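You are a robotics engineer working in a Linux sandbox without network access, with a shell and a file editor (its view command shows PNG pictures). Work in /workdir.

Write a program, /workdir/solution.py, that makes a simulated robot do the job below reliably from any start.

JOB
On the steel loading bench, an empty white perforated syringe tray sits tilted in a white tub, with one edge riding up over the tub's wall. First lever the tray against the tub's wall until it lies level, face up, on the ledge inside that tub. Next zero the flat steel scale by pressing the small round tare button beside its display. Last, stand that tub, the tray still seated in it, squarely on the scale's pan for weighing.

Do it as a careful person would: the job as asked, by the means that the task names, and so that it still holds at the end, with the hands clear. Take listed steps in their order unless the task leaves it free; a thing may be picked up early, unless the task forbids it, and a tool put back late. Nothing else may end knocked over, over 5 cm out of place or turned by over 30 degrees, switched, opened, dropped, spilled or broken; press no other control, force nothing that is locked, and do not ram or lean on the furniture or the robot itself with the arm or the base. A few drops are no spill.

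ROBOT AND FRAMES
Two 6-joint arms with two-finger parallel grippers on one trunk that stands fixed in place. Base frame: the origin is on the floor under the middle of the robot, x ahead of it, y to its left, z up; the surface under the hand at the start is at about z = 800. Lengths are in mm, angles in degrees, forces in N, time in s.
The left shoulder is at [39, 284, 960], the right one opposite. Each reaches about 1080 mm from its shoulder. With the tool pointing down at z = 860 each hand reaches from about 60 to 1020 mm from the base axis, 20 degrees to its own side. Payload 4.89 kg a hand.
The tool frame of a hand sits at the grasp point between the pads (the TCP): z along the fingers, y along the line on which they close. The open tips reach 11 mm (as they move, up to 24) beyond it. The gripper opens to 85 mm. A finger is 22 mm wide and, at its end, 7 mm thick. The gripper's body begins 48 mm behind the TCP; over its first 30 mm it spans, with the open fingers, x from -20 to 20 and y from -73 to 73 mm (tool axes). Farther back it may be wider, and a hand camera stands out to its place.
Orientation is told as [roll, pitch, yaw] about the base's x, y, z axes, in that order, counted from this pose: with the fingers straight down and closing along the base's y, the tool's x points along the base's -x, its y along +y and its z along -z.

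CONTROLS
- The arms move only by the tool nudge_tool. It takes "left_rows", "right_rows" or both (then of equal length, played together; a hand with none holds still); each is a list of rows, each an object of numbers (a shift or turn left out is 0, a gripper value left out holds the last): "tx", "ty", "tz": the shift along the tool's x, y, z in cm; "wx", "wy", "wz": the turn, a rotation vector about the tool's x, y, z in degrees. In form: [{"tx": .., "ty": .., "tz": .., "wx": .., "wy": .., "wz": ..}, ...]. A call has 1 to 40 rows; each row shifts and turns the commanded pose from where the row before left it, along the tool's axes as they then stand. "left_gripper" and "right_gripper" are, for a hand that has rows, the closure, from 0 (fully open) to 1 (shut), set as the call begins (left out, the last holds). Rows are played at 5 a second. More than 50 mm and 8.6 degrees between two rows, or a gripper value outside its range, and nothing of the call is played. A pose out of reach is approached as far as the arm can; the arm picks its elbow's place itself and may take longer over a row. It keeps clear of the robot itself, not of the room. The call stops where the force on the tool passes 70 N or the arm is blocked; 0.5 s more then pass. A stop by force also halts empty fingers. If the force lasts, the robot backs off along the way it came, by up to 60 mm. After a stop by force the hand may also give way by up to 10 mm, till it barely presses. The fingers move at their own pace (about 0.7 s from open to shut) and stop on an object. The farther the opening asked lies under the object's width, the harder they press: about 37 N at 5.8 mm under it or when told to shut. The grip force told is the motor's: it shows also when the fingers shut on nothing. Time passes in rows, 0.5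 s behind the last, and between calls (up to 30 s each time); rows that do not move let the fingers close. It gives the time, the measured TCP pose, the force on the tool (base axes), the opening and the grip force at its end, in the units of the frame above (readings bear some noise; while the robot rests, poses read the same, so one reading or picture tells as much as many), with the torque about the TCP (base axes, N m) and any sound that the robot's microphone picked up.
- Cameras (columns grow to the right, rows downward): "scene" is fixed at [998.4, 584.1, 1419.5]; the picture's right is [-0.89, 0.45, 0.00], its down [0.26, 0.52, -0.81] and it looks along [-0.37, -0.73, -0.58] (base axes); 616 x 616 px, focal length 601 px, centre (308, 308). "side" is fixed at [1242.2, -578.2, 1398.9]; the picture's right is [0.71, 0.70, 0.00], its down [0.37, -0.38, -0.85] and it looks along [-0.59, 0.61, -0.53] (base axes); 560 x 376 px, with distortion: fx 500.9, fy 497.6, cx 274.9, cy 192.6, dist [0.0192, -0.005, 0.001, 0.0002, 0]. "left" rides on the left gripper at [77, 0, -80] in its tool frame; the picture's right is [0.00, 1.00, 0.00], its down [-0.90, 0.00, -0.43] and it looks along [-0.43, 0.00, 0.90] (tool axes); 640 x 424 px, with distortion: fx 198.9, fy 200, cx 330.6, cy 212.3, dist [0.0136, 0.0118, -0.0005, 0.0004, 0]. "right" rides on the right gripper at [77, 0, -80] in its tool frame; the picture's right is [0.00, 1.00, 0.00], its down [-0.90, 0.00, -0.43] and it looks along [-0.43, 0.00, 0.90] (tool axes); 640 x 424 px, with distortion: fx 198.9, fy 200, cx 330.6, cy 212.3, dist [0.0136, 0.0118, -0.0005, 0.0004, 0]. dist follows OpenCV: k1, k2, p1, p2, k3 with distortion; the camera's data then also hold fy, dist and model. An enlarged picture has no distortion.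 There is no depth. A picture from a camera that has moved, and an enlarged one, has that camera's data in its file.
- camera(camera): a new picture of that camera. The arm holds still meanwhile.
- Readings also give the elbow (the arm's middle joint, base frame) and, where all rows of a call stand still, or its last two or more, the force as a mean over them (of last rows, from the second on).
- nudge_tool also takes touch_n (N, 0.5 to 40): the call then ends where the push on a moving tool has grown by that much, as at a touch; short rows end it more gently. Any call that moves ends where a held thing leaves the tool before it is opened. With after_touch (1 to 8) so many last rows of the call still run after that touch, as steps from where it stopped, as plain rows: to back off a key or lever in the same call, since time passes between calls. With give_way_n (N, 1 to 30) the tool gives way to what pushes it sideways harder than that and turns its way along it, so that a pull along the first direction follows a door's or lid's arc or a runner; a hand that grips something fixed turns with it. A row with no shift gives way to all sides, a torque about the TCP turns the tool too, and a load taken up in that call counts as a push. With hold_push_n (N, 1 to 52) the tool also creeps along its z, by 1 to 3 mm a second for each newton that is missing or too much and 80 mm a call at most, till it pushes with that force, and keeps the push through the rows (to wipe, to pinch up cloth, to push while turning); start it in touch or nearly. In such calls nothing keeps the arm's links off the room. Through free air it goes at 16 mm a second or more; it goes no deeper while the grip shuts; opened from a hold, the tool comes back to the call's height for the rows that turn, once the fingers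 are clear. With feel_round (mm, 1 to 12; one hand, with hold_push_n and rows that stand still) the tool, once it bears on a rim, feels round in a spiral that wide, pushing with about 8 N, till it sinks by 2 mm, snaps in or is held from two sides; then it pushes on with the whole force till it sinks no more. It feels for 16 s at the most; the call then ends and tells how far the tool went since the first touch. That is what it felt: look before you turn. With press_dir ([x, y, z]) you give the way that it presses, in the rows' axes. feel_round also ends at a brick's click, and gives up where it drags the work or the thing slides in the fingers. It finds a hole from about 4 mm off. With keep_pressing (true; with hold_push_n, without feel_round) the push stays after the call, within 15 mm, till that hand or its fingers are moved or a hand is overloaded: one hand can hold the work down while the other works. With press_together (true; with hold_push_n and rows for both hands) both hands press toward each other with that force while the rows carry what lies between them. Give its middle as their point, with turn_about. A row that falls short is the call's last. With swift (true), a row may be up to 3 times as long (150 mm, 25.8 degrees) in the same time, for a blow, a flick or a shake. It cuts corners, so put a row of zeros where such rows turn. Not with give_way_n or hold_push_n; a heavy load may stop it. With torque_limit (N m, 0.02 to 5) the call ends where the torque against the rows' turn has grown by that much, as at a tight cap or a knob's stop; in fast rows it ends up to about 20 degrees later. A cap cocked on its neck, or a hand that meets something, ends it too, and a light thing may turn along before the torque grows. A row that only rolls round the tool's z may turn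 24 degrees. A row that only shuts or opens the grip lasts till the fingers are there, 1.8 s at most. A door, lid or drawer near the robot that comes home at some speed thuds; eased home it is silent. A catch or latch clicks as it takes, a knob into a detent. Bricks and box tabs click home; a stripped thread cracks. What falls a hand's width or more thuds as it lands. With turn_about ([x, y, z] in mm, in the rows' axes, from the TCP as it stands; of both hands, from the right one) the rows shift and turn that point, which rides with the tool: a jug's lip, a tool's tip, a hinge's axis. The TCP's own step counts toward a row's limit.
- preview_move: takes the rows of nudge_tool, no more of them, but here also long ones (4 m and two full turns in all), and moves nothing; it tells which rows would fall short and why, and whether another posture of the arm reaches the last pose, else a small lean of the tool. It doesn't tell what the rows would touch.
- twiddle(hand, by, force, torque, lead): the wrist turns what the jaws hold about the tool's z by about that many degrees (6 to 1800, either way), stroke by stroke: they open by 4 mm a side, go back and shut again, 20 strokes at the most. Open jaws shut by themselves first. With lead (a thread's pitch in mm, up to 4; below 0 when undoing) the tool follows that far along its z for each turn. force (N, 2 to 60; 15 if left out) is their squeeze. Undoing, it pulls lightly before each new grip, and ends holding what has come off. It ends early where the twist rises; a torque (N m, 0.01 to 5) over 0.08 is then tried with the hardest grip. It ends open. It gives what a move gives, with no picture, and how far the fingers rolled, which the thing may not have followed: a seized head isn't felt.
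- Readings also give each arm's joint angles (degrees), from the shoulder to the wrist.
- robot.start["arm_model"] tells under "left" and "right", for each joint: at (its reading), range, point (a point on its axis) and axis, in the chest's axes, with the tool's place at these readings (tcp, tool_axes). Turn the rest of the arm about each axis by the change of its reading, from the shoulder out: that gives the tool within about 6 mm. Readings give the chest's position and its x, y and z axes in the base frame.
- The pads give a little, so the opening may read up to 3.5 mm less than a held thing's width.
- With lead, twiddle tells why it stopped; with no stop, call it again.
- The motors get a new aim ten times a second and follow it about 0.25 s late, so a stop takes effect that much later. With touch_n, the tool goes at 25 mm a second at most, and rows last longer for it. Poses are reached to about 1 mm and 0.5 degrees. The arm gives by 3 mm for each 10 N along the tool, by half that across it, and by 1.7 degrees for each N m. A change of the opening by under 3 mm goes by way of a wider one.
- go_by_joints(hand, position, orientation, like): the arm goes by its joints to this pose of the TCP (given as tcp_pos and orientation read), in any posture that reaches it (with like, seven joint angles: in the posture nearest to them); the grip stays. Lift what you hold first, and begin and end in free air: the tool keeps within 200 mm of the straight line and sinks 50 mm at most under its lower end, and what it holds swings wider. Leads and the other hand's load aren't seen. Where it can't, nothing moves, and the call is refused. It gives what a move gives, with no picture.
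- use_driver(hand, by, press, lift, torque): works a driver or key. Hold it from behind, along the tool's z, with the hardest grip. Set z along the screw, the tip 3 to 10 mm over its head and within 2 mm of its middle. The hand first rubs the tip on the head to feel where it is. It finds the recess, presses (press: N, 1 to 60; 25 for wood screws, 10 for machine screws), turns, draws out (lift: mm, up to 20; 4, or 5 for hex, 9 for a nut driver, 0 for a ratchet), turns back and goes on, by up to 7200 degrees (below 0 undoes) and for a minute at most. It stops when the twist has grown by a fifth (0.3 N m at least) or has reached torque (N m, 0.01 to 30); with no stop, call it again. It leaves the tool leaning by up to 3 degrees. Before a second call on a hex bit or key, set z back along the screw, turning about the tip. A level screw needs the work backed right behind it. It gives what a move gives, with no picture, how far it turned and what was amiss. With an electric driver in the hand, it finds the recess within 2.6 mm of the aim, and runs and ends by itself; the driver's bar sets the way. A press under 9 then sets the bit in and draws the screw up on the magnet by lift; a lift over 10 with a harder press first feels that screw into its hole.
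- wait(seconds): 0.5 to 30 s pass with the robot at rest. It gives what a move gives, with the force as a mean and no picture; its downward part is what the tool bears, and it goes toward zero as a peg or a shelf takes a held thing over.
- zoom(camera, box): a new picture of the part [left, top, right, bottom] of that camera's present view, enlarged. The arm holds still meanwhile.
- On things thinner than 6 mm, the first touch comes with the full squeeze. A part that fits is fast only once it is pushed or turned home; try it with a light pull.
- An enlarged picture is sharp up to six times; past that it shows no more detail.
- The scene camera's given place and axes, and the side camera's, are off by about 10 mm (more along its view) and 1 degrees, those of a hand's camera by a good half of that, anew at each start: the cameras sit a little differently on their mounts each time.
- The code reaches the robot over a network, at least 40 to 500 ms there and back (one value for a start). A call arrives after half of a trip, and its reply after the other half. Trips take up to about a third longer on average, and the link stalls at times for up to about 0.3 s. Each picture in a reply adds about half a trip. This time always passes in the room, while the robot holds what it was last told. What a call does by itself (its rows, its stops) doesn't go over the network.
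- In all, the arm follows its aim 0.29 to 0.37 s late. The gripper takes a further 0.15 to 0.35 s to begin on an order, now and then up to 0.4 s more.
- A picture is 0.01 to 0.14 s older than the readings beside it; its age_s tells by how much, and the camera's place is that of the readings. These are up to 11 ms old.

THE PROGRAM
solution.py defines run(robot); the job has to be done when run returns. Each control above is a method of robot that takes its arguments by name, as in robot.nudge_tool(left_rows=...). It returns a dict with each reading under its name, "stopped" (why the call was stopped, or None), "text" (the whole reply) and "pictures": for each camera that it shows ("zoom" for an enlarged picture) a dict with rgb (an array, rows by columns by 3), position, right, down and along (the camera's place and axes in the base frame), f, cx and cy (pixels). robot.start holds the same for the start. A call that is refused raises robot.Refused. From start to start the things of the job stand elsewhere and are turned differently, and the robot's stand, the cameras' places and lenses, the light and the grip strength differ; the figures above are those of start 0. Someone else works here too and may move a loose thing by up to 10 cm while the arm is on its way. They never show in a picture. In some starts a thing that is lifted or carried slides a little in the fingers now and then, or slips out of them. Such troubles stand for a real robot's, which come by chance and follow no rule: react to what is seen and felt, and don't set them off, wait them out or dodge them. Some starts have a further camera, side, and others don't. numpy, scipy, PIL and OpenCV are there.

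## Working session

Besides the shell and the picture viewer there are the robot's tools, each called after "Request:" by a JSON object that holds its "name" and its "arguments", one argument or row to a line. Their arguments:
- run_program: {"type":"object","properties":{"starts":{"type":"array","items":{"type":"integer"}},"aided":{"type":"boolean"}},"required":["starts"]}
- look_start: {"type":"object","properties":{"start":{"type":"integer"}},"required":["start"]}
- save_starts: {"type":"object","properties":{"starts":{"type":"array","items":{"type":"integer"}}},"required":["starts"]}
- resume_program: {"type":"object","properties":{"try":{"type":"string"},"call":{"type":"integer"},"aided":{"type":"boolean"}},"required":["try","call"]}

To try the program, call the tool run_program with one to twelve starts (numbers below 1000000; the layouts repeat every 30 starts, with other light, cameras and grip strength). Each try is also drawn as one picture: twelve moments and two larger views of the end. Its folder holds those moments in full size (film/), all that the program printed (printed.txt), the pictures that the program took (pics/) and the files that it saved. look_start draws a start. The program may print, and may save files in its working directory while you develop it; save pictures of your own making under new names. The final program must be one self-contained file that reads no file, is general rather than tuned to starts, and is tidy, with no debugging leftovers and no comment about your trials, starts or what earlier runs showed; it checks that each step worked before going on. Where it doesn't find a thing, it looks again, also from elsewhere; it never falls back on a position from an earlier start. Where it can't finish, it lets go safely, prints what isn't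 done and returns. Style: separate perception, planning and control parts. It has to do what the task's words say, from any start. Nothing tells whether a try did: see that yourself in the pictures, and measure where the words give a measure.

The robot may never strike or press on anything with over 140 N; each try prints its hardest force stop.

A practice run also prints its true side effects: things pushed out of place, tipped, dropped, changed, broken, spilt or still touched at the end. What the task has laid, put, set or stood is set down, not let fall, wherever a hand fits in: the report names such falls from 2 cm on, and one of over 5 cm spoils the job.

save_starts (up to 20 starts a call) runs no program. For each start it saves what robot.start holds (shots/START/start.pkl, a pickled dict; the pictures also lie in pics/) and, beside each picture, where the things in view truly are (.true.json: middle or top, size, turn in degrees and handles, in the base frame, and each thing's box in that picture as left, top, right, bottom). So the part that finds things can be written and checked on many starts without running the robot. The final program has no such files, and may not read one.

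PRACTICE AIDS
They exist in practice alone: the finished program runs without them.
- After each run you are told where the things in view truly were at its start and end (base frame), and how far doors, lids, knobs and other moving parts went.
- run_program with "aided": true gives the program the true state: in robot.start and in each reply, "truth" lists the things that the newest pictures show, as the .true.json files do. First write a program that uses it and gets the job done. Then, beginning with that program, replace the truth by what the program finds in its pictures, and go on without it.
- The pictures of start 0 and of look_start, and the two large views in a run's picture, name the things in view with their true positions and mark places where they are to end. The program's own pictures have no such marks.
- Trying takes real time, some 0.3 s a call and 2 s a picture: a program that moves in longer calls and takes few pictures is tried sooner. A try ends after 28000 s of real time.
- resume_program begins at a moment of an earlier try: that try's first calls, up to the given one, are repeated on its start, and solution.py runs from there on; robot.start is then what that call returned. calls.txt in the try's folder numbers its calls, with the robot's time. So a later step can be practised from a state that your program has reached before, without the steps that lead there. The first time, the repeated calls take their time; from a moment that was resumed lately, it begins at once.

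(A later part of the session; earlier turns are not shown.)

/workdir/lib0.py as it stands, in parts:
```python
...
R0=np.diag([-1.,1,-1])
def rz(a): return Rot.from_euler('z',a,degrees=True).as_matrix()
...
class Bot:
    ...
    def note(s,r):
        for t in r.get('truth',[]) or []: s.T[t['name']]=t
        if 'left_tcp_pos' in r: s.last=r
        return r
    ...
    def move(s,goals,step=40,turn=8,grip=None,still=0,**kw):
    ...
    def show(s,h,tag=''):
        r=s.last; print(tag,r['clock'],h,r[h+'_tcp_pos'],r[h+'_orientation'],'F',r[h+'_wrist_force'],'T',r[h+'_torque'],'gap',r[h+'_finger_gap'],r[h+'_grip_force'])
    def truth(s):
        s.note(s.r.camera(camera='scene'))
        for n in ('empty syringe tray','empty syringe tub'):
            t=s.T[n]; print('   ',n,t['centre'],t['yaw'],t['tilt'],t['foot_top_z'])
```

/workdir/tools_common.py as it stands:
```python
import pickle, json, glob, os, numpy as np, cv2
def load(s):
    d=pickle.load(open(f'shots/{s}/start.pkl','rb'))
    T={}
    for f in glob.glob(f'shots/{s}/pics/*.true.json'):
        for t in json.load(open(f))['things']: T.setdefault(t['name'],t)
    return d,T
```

```bash
cd /workdir; cat > geo2.py <<'E'
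from geo1 import *
o=pickle.load(open('runs/004_start1/out.pkl','rb'))
V=[z['pictures']['zoom'] for r,r2,z in o]
p=np.load('tmp/p1.npy')
def proj(v,X,e):
    R=np.array([v['right'],v['down'],v['along']])
    d=((X-v['position'])@R.T-e[:3])@Rot.from_rotvec(np.radians(e[3:6])).as_matrix()
    return d[...,:2]/d[...,2:]*v['f']+[v['cx']-.5,v['cy']-.5]
def prof(v,R,c,a,b,e=p[8:],thr=4):
    a=np.array(a,float);b=np.array(b,float);n=int(np.linalg.norm(b-a)*10)+1
    P=np.linspace(a,b,n); uv=proj(v,P@R.T+c,e).astype(np.float32)
    g=cv2.cvtColor(v['rgb'],cv2.COLOR_RGB2GRAY).astype(np.float32)
    s=cv2.remap(g,uv[None,:,0],uv[None,:,1],cv2.INTER_CUBIC)[0]
    from scipy.ndimage import gaussian_filter1d as gf
    d=gf(s,4,order=1)*10; ax=np.argmax(abs(b-a))
    return [(round(float(P[i,ax]),1),int(d[i])) for i in range(1,n-1) if abs(d[i])>thr and abs(d[i])>=abs(d[i-1]) and abs(d[i])>abs(d[i+1])]
Rt=Rot.from_euler('xyz',p[3:6],degrees=True).as_matrix()
for k in (1,2,3):
  for z in (0,-15,-16): print('tray x',k,z,prof(V[k],Rt,p[:3],(-135,46,z),(-95,46,z)))
for k in (1,2,3):
  for z in (-15,): print('notch x',k,z,prof(V[k],Rt,p[:3],(-135,0,z),(-95,0,z)),prof(V[k],Rt,p[:3],(-118,-120,z),(-118,120,z)))
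for k in (3,4):
    print('tray y',k,prof(V[k],Rt,p[:3],(-102,-115,0),(-102,-85,0)))
Rb=Rot.from_euler('z',-2,degrees=True).as_matrix(); c=np.array([598,-249,800.])
for k in (1,2,4):
  for z in (97,66,3): print('tub x',k,z,prof(V[k],Rb,c,(90,-60 if k!=2 else 60,z),(145,-60 if k!=2 else 60,z)))
for k in (0,1,2,4):
  for z in (97,66,3): print('tub y',k,z,prof(V[k],Rb,c,(60,-130,z),(60,-80,z)),prof(V[k],Rb,c,(60,80,z),(60,130,z)))
c=np.array([896,120,818.]);I=np.eye(3)
for k in (6,7):
    print('scale y',prof(V[k],I,c,(-154,-130,0),(-154,130,0),e=np.zeros(6),thr=8))
    print('scale x',prof(V[k],I,c,(-190,24,0),(-120,24,0),e=np.zeros(6),thr=8))
    print('btn y',prof(V[k],I,c,(-144,-100,3),(-144,-60,3),e=np.zeros(6),thr=8))
    print('btn x',prof(V[k],I,c,(-165,-78,3),(-125,-78,3),e=np.zeros(6),thr=8))
E
python3 geo2.py
```

```text
tray x 1 0 [(-113.3, 216), (-112.2, -20), (-107.3, -8), (-105.7, -12), (-104.1, -8), (-102.9, 38)]
tray x 1 -15 [(-134.6, 9), (-133.5, 4), (-122.2, -6), (-121.0, 210), (-119.8, -8), (-114.2, -10), (-112.8, -9), (-109.9, 35), (-97.8, 8), (-96.4, -112)]
tray x 1 -16 [(-133.9, 6), (-122.7, -11), (-121.5, 208), (-120.3, -9), (-114.7, -10), (-113.1, -9), (-111.5, -5), (-110.4, 36), (-98.3, 10), (-96.9, -116)]
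tray x 2 0 [(-114.4, -4), (-113.3, 212), (-112.2, -20), (-106.1, -6), (-104.9, -9), (-102.8, 23)]
tray x 2 -15 [(-122.2, -4), (-121.0, 198), (-119.9, -14), (-113.7, -5), (-112.2, -10), (-110.9, -5), (-109.7, 17), (-97.8, 7), (-96.6, -118)]
tray x 2 -16 [(-122.6, -8), (-121.5, 214), (-120.4, -22), (-114.0, -5), (-112.7, -10), (-111.5, -4), (-110.3, 17), (-98.3, 12), (-97.1, -121)]
tray x 3 0 [(-128.9, -7), (-127.9, 39), (-126.1, 97), (-124.1, 4), (-119.7, -12), (-118.2, -20), (-116.1, -8), (-110.4, -27), (-107.3, 8), (-105.5, 6), (-103.6, -6), (-102.6, 55)]
tray x 3 -15 [(-133.3, -12), (-121.8, 60), (-120.8, -9), (-119.7, 114), (-118.7, -8), (-111.0, -18), (-108.1, -6), (-106.5, -4), (-103.2, 4), (-102.1, -42), (-101.0, 10), (-99.1, 7), (-97.8, 6), (-96.2, 4)]
tray x 3 -16 [(-133.3, -13), (-127.4, -4), (-121.4, 60), (-120.3, -11), (-119.2, 115), (-118.2, -8), (-110.6, -19), (-107.9, -6), (-102.6, 4), (-101.5, -41), (-100.4, 9), (-98.7, 7), (-96.1, 5)]
notch x 1 -15 [(-122.5, -4), (-120.8, -6), (-119.7, -5), (-118.1, -5), (-115.8, -7), (-111.6, 4), (-110.8, -31), (-109.9, 174), (-108.8, -9), (-105.7, -5), (-103.6, 12), (-102.7, -5), (-102.0, -5)] [(-77.2, -6), (-75.9, 227), (-74.6, -5), (-13.5, 14), (-12.4, -152), (-11.2, 20), (11.4, -9), (12.5, 135), (13.6, -14), (103.8, 22), (105.0, -150), (106.2, 16)]
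notch x 2 -15 [(-119.8, -6), (-118.6, -6), (-115.6, -5), (-111.0, -12), (-109.9, 144), (-108.8, -13), (-101.3, 4)] [(-106.0, -4), (-104.8, 66), (-103.7, -10), (-13.2, 24), (-12.1, -133), (-11.0, 9), (11.6, -10), (12.7, 135), (13.8, -16), (71.8, 7), (73.1, -185), (74.3, 5)]
notch x 3 -15 [(-133.7, -16), (-132.2, -6), (-128.6, -4), (-124.9, 5), (-121.2, 5), (-119.5, 4), (-116.6, -6), (-110.4, -9), (-109.3, 57), (-107.7, -4), (-106.6, 51), (-105.5, -6), (-102.1, -48), (-101.0, 9), (-98.7, 8)] [(-104.8, -9), (-103.7, 90), (-102.6, -11), (-13.7, 4), (-12.6, -145), (-10.7, 9), (-9.0, 6), (-8.0, -6), (-7.2, 4), (-6.4, -7), (-4.8, -4), (3.1, 5), (8.7, -9), (10.6, -4), (11.8, 53), (12.9, 121), (13.9, -9), (102.8, 19), (103.8, -122), (105.0, 8)]
tray y 3 [(-96.4, -4), (-95.3, 84), (-94.2, -6), (-89.4, 5), (-87.3, 5)]
tray y 4 [(-113.1, 32), (-98.0, -5), (-94.6, 13), (-93.5, -15)]
tub x 1 97 [(90.4, 41), (91.2, -6), (100.8, 10), (102.2, -99), (103.4, 11), (120.9, 6), (122.3, 11), (123.1, -13), (124.2, 81), (135.5, -22), (136.7, -6), (138.5, -4), (142.4, -4)]
tub x 1 66 [(108.4, -8), (109.8, 90), (111.2, -6), (122.1, 7), (123.4, -83), (124.8, 8)]
tub x 1 3 [(104.3, 7), (105.8, -30), (107.1, 6), (109.5, 6), (110.9, -54)]
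tub x 2 97 [(90.4, 50), (91.3, -15), (100.8, 5), (102.1, -85), (103.3, 14), (123.1, -18), (124.2, 98), (125.3, -13), (133.7, -25), (135.4, -20)]
tub x 2 66 [(107.6, 4), (108.6, -25), (109.8, 102), (111.0, -18), (122.3, 14), (123.5, -98), (124.7, 21)]
tub x 2 3 [(104.5, 4), (105.8, -20), (107.2, 5), (109.3, 7), (110.9, -43)]
tub x 4 97 [(91.7, 17), (93.1, -103), (94.2, 23), (95.0, -4), (122.6, -21), (123.9, 89), (125.2, -8), (131.5, 4), (132.7, -28), (134.1, 16), (135.3, -56), (136.5, 6)]
tub x 4 66 [(108.0, -9), (109.4, 91), (110.9, -11), (121.9, 12), (123.2, -107), (124.4, 21)]
tub x 4 3 [(104.2, 6), (105.5, -18), (109.8, 11), (111.3, -52), (113.2, 7)]
tub y 0 97 [(-125.7, 7), (-124.4, -48), (-123.2, 6), (-89.4, -23), (-87.9, 224), (-86.5, -143), (-85.1, 13)] [(85.5, -15), (86.6, 83), (88.1, -8), (94.7, 7), (96.1, -78), (97.4, 7), (102.0, 15), (103.5, -115), (104.7, 15)]
tub y 0 66 [(-95.6, -17), (-94.1, 89), (-92.9, -23), (-91.9, 4), (-80.8, -10)] [(80.4, -25), (81.5, 8), (97.5, -12), (98.7, 81), (100.3, -9), (108.5, 19), (110.0, -152), (111.6, 19)]
tub y 0 3 [(-112.9, -15), (-111.0, 69), (-109.6, -22), (-101.3, -11), (-99.7, 64), (-97.9, -15), (-97.0, 4), (-96.1, -6), (-94.8, 15), (-93.0, -4)] [(95.5, 20), (96.8, -4), (97.8, 6), (99.6, -54), (101.5, -11), (102.7, 5), (121.6, -9), (123.2, 88), (125.1, -172), (126.8, 15)]
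tub y 1 97 [(-121.1, 18), (-119.8, 26), (-111.4, 5), (-109.9, -114), (-108.7, 17), (-96.9, -13), (-95.3, 92), (-94.0, -8), (-87.5, 9), (-86.2, -115), (-84.9, 8)] [(85.5, 12), (86.7, -153), (87.9, 7)]
tub y 1 66 [(-127.5, 8), (-125.6, -122), (-124.4, 25), (-110.9, -15), (-109.2, 110), (-107.8, -12), (-99.8, 18), (-98.5, -134), (-97.3, 21)] [(80.3, -4), (81.4, 8), (97.3, -15), (98.7, 91), (100.0, -9), (105.8, 12), (107.2, -206), (108.5, 12)]
tub y 1 3 [(-125.6, 18), (-123.7, -96), (-122.2, 14), (-101.6, -5), (-99.1, 67), (-97.7, -13), (-95.9, -5), (-94.6, 24), (-93.3, -6)] [(93.8, -4), (95.3, 20), (96.8, -5), (97.8, 7), (99.1, -57), (101.9, 5), (121.8, -16), (123.4, 80), (124.8, -9)]
tub y 2 97 [(-82.7, -4), (-81.4, 97)] [(85.4, -6), (86.6, 79), (87.8, -14), (94.8, 8), (96.0, -59), (97.8, 4), (110.3, 55), (111.6, -4), (119.0, 4), (121.3, -54), (122.5, 5)]
tub y 2 66 [(-104.0, -10), (-102.6, 170), (-101.2, -10), (-100.0, 6), (-98.6, -102), (-97.3, 15)] [(80.6, -12), (98.7, 69), (100.1, -13), (108.1, 10), (109.4, -52), (124.2, -7), (125.5, 65), (126.9, -6)]
tub y 2 3 [(-125.2, 15), (-123.7, -93), (-122.2, 17), (-121.1, -4), (-101.6, -6), (-99.3, 61), (-97.9, -15), (-95.8, -4), (-94.5, 15), (-93.2, -4)] [(93.9, -4), (95.3, 17), (96.7, -5), (97.7, 4), (99.2, -47), (100.9, -8), (122.0, -5), (123.5, 54), (125.2, -12)]
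tub y 4 97 [(-123.4, -19), (-122.3, -11), (-121.0, 60), (-119.9, -12), (-112.7, -26), (-111.4, 9), (-109.9, -66), (-108.7, 7)] []
tub y 4 66 [(-120.5, -23), (-115.6, 8), (-111.1, 11), (-108.5, 62), (-107.3, -13), (-98.3, -11), (-95.1, -7)] []
tub y 4 3 [(-99.6, -11), (-97.6, -6), (-95.3, 9), (-86.4, 13), (-82.8, 50), (-81.3, -10)] [(81.8, 5), (84.0, -20), (85.9, 63), (87.6, -15), (89.0, 8), (90.8, -7), (98.5, 5), (103.1, 14), (105.2, -13), (107.1, 6), (110.2, -4), (114.4, 6), (115.9, -6), (118.0, 11), (120.2, -13), (122.4, 15), (124.3, -13), (126.7, 6), (129.1, -8)]
scale y [(-103.1, -20), (-101.9, 106)]
scale x [(-168.0, -58), (-166.7, 91), (-165.3, -10), (-128.7, -10)]
btn y [(-66.6, -95), (-60.8, 94)]
btn x []
scale y [(-104.5, -61), (-103.4, 124), (-33.8, -8), (-32.6, -10), (-31.5, -10), (-30.2, -12), (-28.5, -10), (-26.6, -9), (-24.2, -8), (113.7, -118)]
scale x [(-168.8, -21), (-149.0, 70), (-126.8, -87)]
btn y [(-72.1, -147), (-71.0, 37), (-62.3, -50), (-60.9, 174)]
btn x []
```

```bash
cd /workdir; cat lib0.py > solution.py; cat >> solution.py <<'E'
def face(ul,h=10.5):
    t=np.arctan2(31,ul+124)
    return np.array([ul-222.5*np.cos(t)+h*np.sin(t),0,66+222.5*np.sin(t)+h*np.cos(t)])
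def snap(b,c,cams=('scene','side'),w=110):
    for cam in cams:
        p=b.r.start['pictures'][cam]
        d=np.array(c)-p['position']
        u,v=p['cx']+p['f']*(d@p['right'])/(d@p['along']),p['cy']+p['f']*(d@p['down'])/(d@p['along'])
        H,W=p['rgb'].shape[:2]
        b.note(b.r.zoom(camera=cam,box=[max(0,int(u-w)),max(0,int(v-w)),min(W,int(u+w)),min(H,int(v+w))]))
def run(robot):
    b=Bot(robot); h='right'
    tub=b.T['empty syringe tub']; c=np.r_[tub['centre'][:2],800]; Q=rz(tub['yaw'])
    R=Q@R0; tip=np.array([0,0,24.])
    P=lambda ul,back=0: c+Q@(face(ul)+[-11-back,0,back*.2])+tip
    b.move({h:(P(26.6,12)+[0,0,60],R)},grip=1); b.show(h)
    b.move({h:(P(26.6,12),R)},step=15); b.show(h)
    snap(b,P(26.6),w=50)
    for ul in (35,50,70,90,105,110,114,118,122):
        r=b.move({h:(P(ul),R)},step=5,still=3); b.show(h,ul); b.truth()
        if 'sound' in r['text']: print(r['text'])
        if ul in(105,122): snap(b,P(ul),w=50)
    b.move({h:(P(122)+[0,0,60],R)},step=15); b.show(h); b.truth()
E
```

```text
(no output)
```

Request:
{"name": "run_program", "arguments": {
  "starts": [1],
  "aided": true
}}

```text
start 1: the program ran to its end; ended at 30 s after 28 calls; force stops 0; side effects: none; picture: runs/005_start1/film.png
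truly, at the start (base frame, mm): empty syringe tray middle [509.0, -246.0, 900.0], turned -2.0 degrees; seat of tub A438 top [598.0, -249.0, 866.0], turned -2.0 degrees; tare button middle [752.0, 42.0, 819.0], slid to -0.0 (shut 0.0, open 2.0); empty syringe tub middle [598.0, -249.0, 848.0], turned -2.0 degrees; kitchen scale pan top [896.0, 120.0, 818.0], turned -90.0 degrees; sponge middle [568.0, 150.0, 816.0]; magnifying glass middle [573.0, 345.0, 809.0], turned -85.0 degrees; batch card middle [688.0, 370.0, 800.0], turned -86.0 degrees
truly, at the end (base frame, mm): empty syringe tray middle [598.0, -249.0, 875.0], turned -2.0 degrees; seat of tub A438 top [598.0, -249.0, 866.0], turned -2.0 degrees; tare button middle [752.0, 42.0, 819.0], slid to -0.0 (shut 0.0, open 2.0); empty syringe tub middle [598.0, -249.0, 848.0], turned -2.0 degrees; kitchen scale pan top [896.0, 120.0, 818.0], turned -90.0 degrees; sponge middle [568.0, 150.0, 816.0]; magnifying glass middle [573.0, 345.0, 809.0], turned -85.0 degrees; marker cap middle [872.0, -187.0, 808.0], turned 8.0 degrees; felt marker middle [865.0, -134.0, 808.0], turned 8.0 degrees; batch card middle [688.0, 370.0, 800.0], turned -86.0 degrees
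truly, parts that move: tare button slides from 0 (shut) to 2 (open) mm: -0 at the start, -0 to -0 on the way, -0 at the end
.0, 0.0, -2.1] F [0.1, -0.4, 0.3] T [-0.01, 0.01, -0.05] gap 0.0 31.4
35 6.8 right [405.7, -242.9, 942.8] [0.0, 0.0, -2.1] F [-0.1, 0.3, 0.4] T [0.01, -0.01, 0.01] gap 0.0 31.6
    empty syringe tray [517.0, -246.0, 898.0] -2.0 11 [866.0, 931.0]
    empty syringe tub [598.0, -249.0, 848.0] -2.0 0 [800.0, 897.0]
50 9.3 right [419.8, -242.7, 938.9] [0.0, 0.0, -1.6] F [0.0, -0.6, -0.2] T [0.02, 0.01, 0.0] gap 0.0 31.2
    empty syringe tray [532.0, -247.0, 897.0] -2.0 10 [866.0, 927.0]
    empty syringe tub [598.0, -249.0, 848.0] -2.0 0 [800.0, 897.0]
70 12.0 right [438.7, -243.2, 936.1] [0.0, 0.0, -2.1] F [0.2, -0.1, 0.4] T [-0.02, 0.01, 0.0] gap 0.0 31.4
    empty syringe tray [551.0, -247.0, 894.0] -2.0 9 [866.0, 923.0]
    empty syringe tub [598.0, -249.0, 848.0] -2.0 0 [800.0, 897.0]
90 14.9 right [458.8, -244.1, 931.9] [0.0, 0.0, -2.1] F [-0.1, 0.3, -0.7] T [-0.01, -0.03, 0.0] gap 0.0 30.9
    empty syringe tray [571.0, -248.0, 893.0] -2.0 8 [866.0, 919.0]
    empty syringe tub [598.0, -249.0, 848.0] -2.0 0 [800.0, 897.0]
105 17.4 right [472.9, -244.2, 930.8] [0.0, 0.0, -2.1] F [0.4, -0.7, -0.4] T [-0.01, 0.0, -0.01] gap 0.0 30.8
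    empty syringe tray [585.0, -249.0, 892.0] -2.0 8 [866.0, 917.0]
    empty syringe tub [598.0, -249.0, 848.0] -2.0 0 [800.0, 897.0]
110 20.5 right [477.6, -245.2, 929.2] [0.0, 0.0, -2.1] F [0.0, -0.4, -0.4] T [0.0, -0.01, 0.01] gap 0.0 31.1
    empty syringe tray [590.0, -249.0, 891.0] -2.0 8 [866.0, 917.0]
    empty syringe tub [598.0, -249.0, 848.0] -2.0 0 [800.0, 897.0]
114 22.6 right [482.0, -245.0, 929.2] [0.0, 0.0, -1.6] F [0.1, -0.1, -0.2] T [0.0, 0.0, 0.01] gap 0.0 31.5
    empty syringe tray [595.0, -249.0, 891.0] -2.0 7 [866.0, 916.0]
    empty syringe tub [598.0, -249.0, 848.0] -2.0 0 [800.0, 897.0]
118 24.7 right [485.7, -244.5, 928.1] [0.0, 0.0, -2.1] F [-1.4, 0.3, -0.6] T [-0.03, 0.01, 0.0] gap 0.0 30.9
    empty syringe tray [598.0, -249.0, 875.0] -2.0 0 [866.0, 885.0]
    empty syringe tub [598.0, -249.0, 848.0] -2.0 0 [800.0, 897.0]
122 26.8 right [489.6, -246.0, 928.4] [0.0, 0.0, -2.1] F [0.2, -0.1, 1.1] T [0.01, 0.02, -0.02] gap 0.0 31.4
    empty syringe tray [598.0, -249.0, 875.0] -2.0 0 [866.0, 885.0]
    empty syringe tub [598.0, -249.0, 848.0] -2.0 0 [800.0, 897.0]
 29.6 right [488.9, -245.4, 988.2] [0.0, 0.0, -2.1] F [0.3, -0.2, 0.0] T [0.03, 0.02, 0.04] gap 0.0 31.1
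    empty syringe tray [598.0, -249.0, 875.0] -2.0 0 [866.0, 885.0]
    empty syringe tub [598.0, -249.0, 848.0] -2.0 0 [800.0, 897.0]
```

```bash
cd /workdir; sed -n '/^def face/,/^def run/p' solution.py | head -n -1 >> lib0.py; cat lib0.py > solution.py; cat >> solution.py <<'E'
def run(robot):
    b=Bot(robot); h='right'
    b.note(robot.wait(seconds=2)); b.show(h,'free')
    robot.start['pictures']={c:b.note(robot.camera(camera=c))['pictures'][c] for c in ('scene','side')}
    tub=b.T['empty syringe tub']; c=np.r_[tub['centre'][:2],800]; Q=rz(tub['yaw'])
    R=Q@rz(90)@R0
    G=c+Q@[-129.5,0,99]
    b.move({h:(G+[0,0,60],R)},grip=0.72); b.show(h)
    b.move({h:(G,R)},step=15,touch_n=6); b.show(h)
    snap(b,G,w=50)
    b.move({h:(G,R)},grip=1,still=4); b.show(h); b.truth()
    for dz in (10,30,80):
        b.move({h:(G+[0,0,dz],R)},step=8); b.note(robot.wait(seconds=2)); b.show(h); b.truth()
    snap(b,G+[60,0,80],w=100)
    b.move({h:(G,R)},step=8); b.show(h); b.truth()
    b.move({h:(G,R)},grip=.72,still=4)
    b.move({h:(G+[0,0,70],R)},step=15);b.truth()
    tub=b.T['empty syringe tub']; c=np.r_[tub['centre'][:2],800]; Q=rz(tub['yaw'])
    def both(c,Q,dz): return {'left':(c+Q@[0,115.5,101+dz],Q@R0),'right':(c+Q@[0,-115.5,101+dz],Q@R0)}
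    def sh(t=''): b.show('left',t); b.show('right',t)
    b.move(both(c,Q,70),grip=.78); sh()
    b.move(both(c,Q,0),step=15,touch_n=6); sh()
    b.move(both(c,Q,0),grip=1,still=4); sh(); b.truth()
    b.move(both(c,Q,40),step=8); b.note(robot.wait(seconds=2)); sh(); b.truth()
    snap(b,c+[0,0,120],w=130)
    b.move(both(c+[0,150,0],Q@rz(80),60),turn=4); sh(); b.truth()
    snap(b,c+[0,150,120],w=130)
E
```

```text
(no output)
```

Request:
{"name": "resume_program", "arguments": {
  "try": "005_start1",
  "call": 27,
  "aided": true
}}

```text
start 1: the program ran to its end; ended at 85 s after 38 calls; force stops 1, the hardest at 73 N; side effects: tub empty is still touched; picture: runs/006_start1/film.png
truly, at the start (base frame, mm): empty syringe tray middle [509.0, -246.0, 900.0], turned -2.0 degrees; seat of tub A438 top [598.0, -249.0, 866.0], turned -2.0 degrees; tare button middle [752.0, 42.0, 819.0], slid to -0.0 (shut 0.0, open 2.0); empty syringe tub middle [598.0, -249.0, 848.0], turned -2.0 degrees; kitchen scale pan top [896.0, 120.0, 818.0], turned -90.0 degrees; sponge middle [568.0, 150.0, 816.0]; magnifying glass middle [573.0, 345.0, 809.0], turned -85.0 degrees; batch card middle [688.0, 370.0, 800.0], turned -86.0 degrees
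truly, at the end (base frame, mm): empty syringe tray middle [601.0, -193.0, 921.0], turned 27.0 degrees; seat of tub A438 top [599.0, -194.0, 912.0], turned 27.0 degrees; tare button middle [752.0, 42.0, 819.0], slid to -0.0 (shut 0.0, open 2.0); empty syringe tub middle [599.0, -194.0, 894.0], turned 27.0 degrees; kitchen scale pan top [896.0, 120.0, 818.0], turned -90.0 degrees; sponge middle [568.0, 150.0, 816.0]; marker cap middle [872.0, -187.0, 808.0], turned 8.0 degrees; felt marker middle [865.0, -134.0, 808.0], turned 8.0 degrees; reject pot lid middle [990.0, -170.0, 916.0], turned -90.0 degrees; reject pot middle [990.0, -170.0, 859.0], turned -90.0 degrees; sound sample syringe middle [661.0, -682.0, 809.0], turned -87.0 degrees; tip cap middle [627.0, -684.0, 808.0], turned -87.0 degrees; bench scale middle [878.0, 120.0, 809.0], turned -90.0 degrees; magnifying glass middle [573.0, 345.0, 809.0], turned -85.0 degrees; tip cap middle [627.0, -711.0, 808.0], turned -92.0 degrees; sound sample syringe middle [661.0, -712.0, 809.0], turned -92.0 degrees
truly, parts that move: tare button slides from 0 (shut) to 2 (open) mm: -0 at the start, -0 to -0 on the way, -0 at the end
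[468.0, -244.8, 929.4] [-0.1, 0.0, 87.9] F [-0.2, 0.4, -2.4] T [0.03, 0.23, -0.02] gap 12.0 42.3
    empty syringe tray [593.0, -249.0, 890.0] -2.0 7 [864.0, 915.0]
    empty syringe tub [590.0, -249.0, 863.0] -2.0 7 [797.0, 929.0]
 57.2 right [469.0, -244.7, 979.2] [-0.3, 0.0, 87.9] F [-0.2, 0.8, -0.3] T [-0.01, -0.02, -0.01] gap 12.0 42.3
    empty syringe tray [584.0, -249.0, 909.0] -2.0 21 [857.0, 962.0]
    empty syringe tub [572.0, -248.0, 885.0] -2.0 21 [791.0, 979.0]
 61.5 right [468.5, -244.8, 900.1] [-0.5, 0.0, 87.9] F [-0.1, 0.6, 0.2] T [-0.05, -0.49, 0.02] gap 11.7 42.8
    empty syringe tray [600.0, -249.0, 876.0] -2.0 0 [866.0, 886.0]
    empty syringe tub [597.0, -249.0, 849.0] -2.0 0 [800.0, 898.0]
    empty syringe tray [600.0, -249.0, 875.0] -2.0 0 [866.0, 885.0]
    empty syringe tub [597.0, -249.0, 848.0] -2.0 0 [800.0, 897.0]
 69.4 left [600.4, -133.8, 970.7] [0.2, -0.2, -2.0] F [0.6, -0.1, 0.0] T [0.02, 0.01, 0.0] gap 18.7 0.0
 69.4 right [592.9, -365.2, 972.3] [-0.2, 0.1, -2.0] F [0.4, -0.5, -1.0] T [0.02, 0.01, 0.01] gap 19.0 0.1
 73.2 left [601.6, -133.0, 901.4] [-0.2, 0.2, -2.0] F [0.3, 0.1, 0.0] T [0.0, 0.05, 0.0] gap 18.7 0.1
 73.2 right [593.1, -364.5, 900.6] [0.1, -0.2, -1.9] F [0.6, -0.2, 1.3] T [0.01, 0.02, -0.01] gap 19.0 0.0
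 75.1 left [600.7, -134.7, 900.7] [-0.5, 0.2, -2.2] F [0.2, -0.9, 1.1] T [-0.22, 0.25, -0.1] gap 11.9 42.4
 75.1 right [592.7, -364.1, 901.4] [0.3, 0.1, -2.3] F [0.0, 2.2, -0.2] T [0.26, -0.14, 0.04] gap 11.8 42.6
    empty syringe tray [600.0, -249.0, 875.0] -2.0 0 [866.0, 885.0]
    empty syringe tub [597.0, -249.0, 848.0] -2.0 0 [800.0, 897.0]
 80.3 left [601.1, -133.8, 940.5] [-0.3, -0.2, -2.1] F [-0.6, -2.6, -1.3] T [-0.55, 0.03, 0.06] gap 11.9 42.7
 80.3 right [592.7, -363.4, 940.2] [0.3, -0.2, -2.2] F [-0.1, 2.4, -0.4] T [0.66, 0.0, -0.01] gap 11.8 43.0
    empty syringe tray [600.0, -248.0, 915.0] -2.0 0 [904.0, 925.0]
    empty syringe tub [597.0, -248.0, 888.0] -2.0 0 [838.0, 938.0]
STOP stopped in row 10 (left hand): the force on the tool passed its limit at 73 N (the readings are from after the stop); the commanded pose is now the measured one
 84.2 left [546.0, -92.6, 944.5] [-0.3, -0.2, 27.7] F [-5.4, 6.5, -1.1] T [-0.61, -0.31, -0.3] gap 11.2 43.1
 84.2 right [650.6, -293.3, 949.4] [-1.6, 0.1, 27.6] F [4.7, -6.3, -1.4] T [0.45, 0.22, -0.07] gap 11.1 43.0
    empty syringe tray [601.0, -193.0, 921.0] 28.0 1 [910.0, 933.0]
    empty syringe tub [599.0, -194.0, 894.0] 27.0 1 [843.0, 945.0]
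```

```bash
cd /workdir; head -14 runs/006_start1/printed.txt; ls runs/006_start1/pics; cat > mont.py <<'E'
import sys,cv2,numpy as np
out=sys.argv[1]; cols=int(sys.argv[2]); w=int(sys.argv[3]); fs=sys.argv[4:]
ims=[cv2.imread(f) for f in fs]
h=max(int(i.shape[0]*w/max(i.shape[1],i.shape[0])) for i in ims)
T=[]
for i,f in zip(ims,fs):
    s=min(w/i.shape[1],h/i.shape[0]); j=cv2.resize(i,None,fx=s,fy=s,interpolation=cv2.INTER_AREA)[:h,:w]
    t=np.zeros((h,w,3),np.uint8); t[:j.shape[0],:j.shape[1]]=j; cv2.putText(t,f.replace('runs/','').replace('pics/','')[-34:-4],(4,14),0,.45,(0,255,255),1); T.append(t)
while len(T)%cols: T.append(np.zeros_like(T[0]))
cv2.imwrite(out,np.vstack([np.hstack(T[i:i+cols]) for i in range(0,len(T),cols)]))
E
python3 mont.py tmp/a.png 4 420 runs/006_start1/pics/*zoom.png
```

```text
free 32.4 right [488.9, -245.3, 988.2] [0.0, 0.0, -2.1] F [0.0, -0.4, 0.4] T [0.01, 0.01, 0.02] gap 0.0 31.4
 36.5 right [469.4, -243.7, 960.1] [0.1, 0.0, 88.4] F [-0.1, 0.3, 0.4] T [0.0, 0.01, 0.01] gap 24.1 0.0
 39.9 right [468.9, -244.8, 899.2] [0.2, 0.0, 87.8] F [0.4, 0.4, 0.3] T [-0.01, 0.0, 0.0] gap 24.1 0.1
 42.5 right [468.0, -244.7, 899.2] [-0.5, -0.3, 87.8] F [-2.1, 0.2, 2.9] T [-0.08, -0.19, 0.03] gap 12.0 43.1
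    empty syringe tray [597.0, -249.0, 875.0] -2.0 0 [866.0, 885.0]
    empty syringe tub [597.0, -249.0, 848.0] -2.0 0 [800.0, 897.0]
 47.1 right [469.1, -244.4, 907.7] [0.4, 0.2, 88.3] F [0.8, 0.3, -1.6] T [0.08, 0.08, -0.02] gap 11.7 43.0
    empty syringe tray [597.0, -248.0, 880.0] -2.0 2 [866.0, 894.0]
    empty syringe tub [596.0, -249.0, 853.0] -2.0 2 [799.0, 907.0]
 51.8 right [468.0, -244.8, 929.4] [-0.1, 0.0, 87.9] F [-0.2, 0.4, -2.4] T [0.03, 0.23, -0.02] gap 12.0 42.3
    empty syringe tray [593.0, -249.0, 890.0] -2.0 7 [864.0, 915.0]
    empty syringe tub [590.0, -249.0, 863.0] -2.0 7 [797.0, 929.0]
 57.2 right [469.0, -244.7, 979.2] [-0.3, 0.0, 87.9] F [-0.2, 0.8, -0.3] T [-0.01, -0.02, -0.01] gap 12.0 42.3
    empty syringe tray [584.0, -249.0, 909.0] -2.0 21 [857.0, 962.0]
035_scene.json
035_scene.png
036_side.json
036_side.png
040_zoom.json
040_zoom.png
041_zoom.json
041_zoom.png
043_scene.json
043_scene.png
046_scene.json
046_scene.png
049_scene.json
049_scene.png
053_scene.json
053_scene.png
054_zoom.json
054_zoom.png
055_zoom.json
055_zoom.png
057_scene.json
057_scene.png
060_scene.json
060_scene.png
065_scene.json
065_scene.png
068_scene.json
068_scene.png
069_zoom.json
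069_zoom.png
070_zoom.json
070_zoom.png
072_scene.json
072_scene.png
073_zoom.json
073_zoom.png
074_zoom.json
074_zoom.png
```

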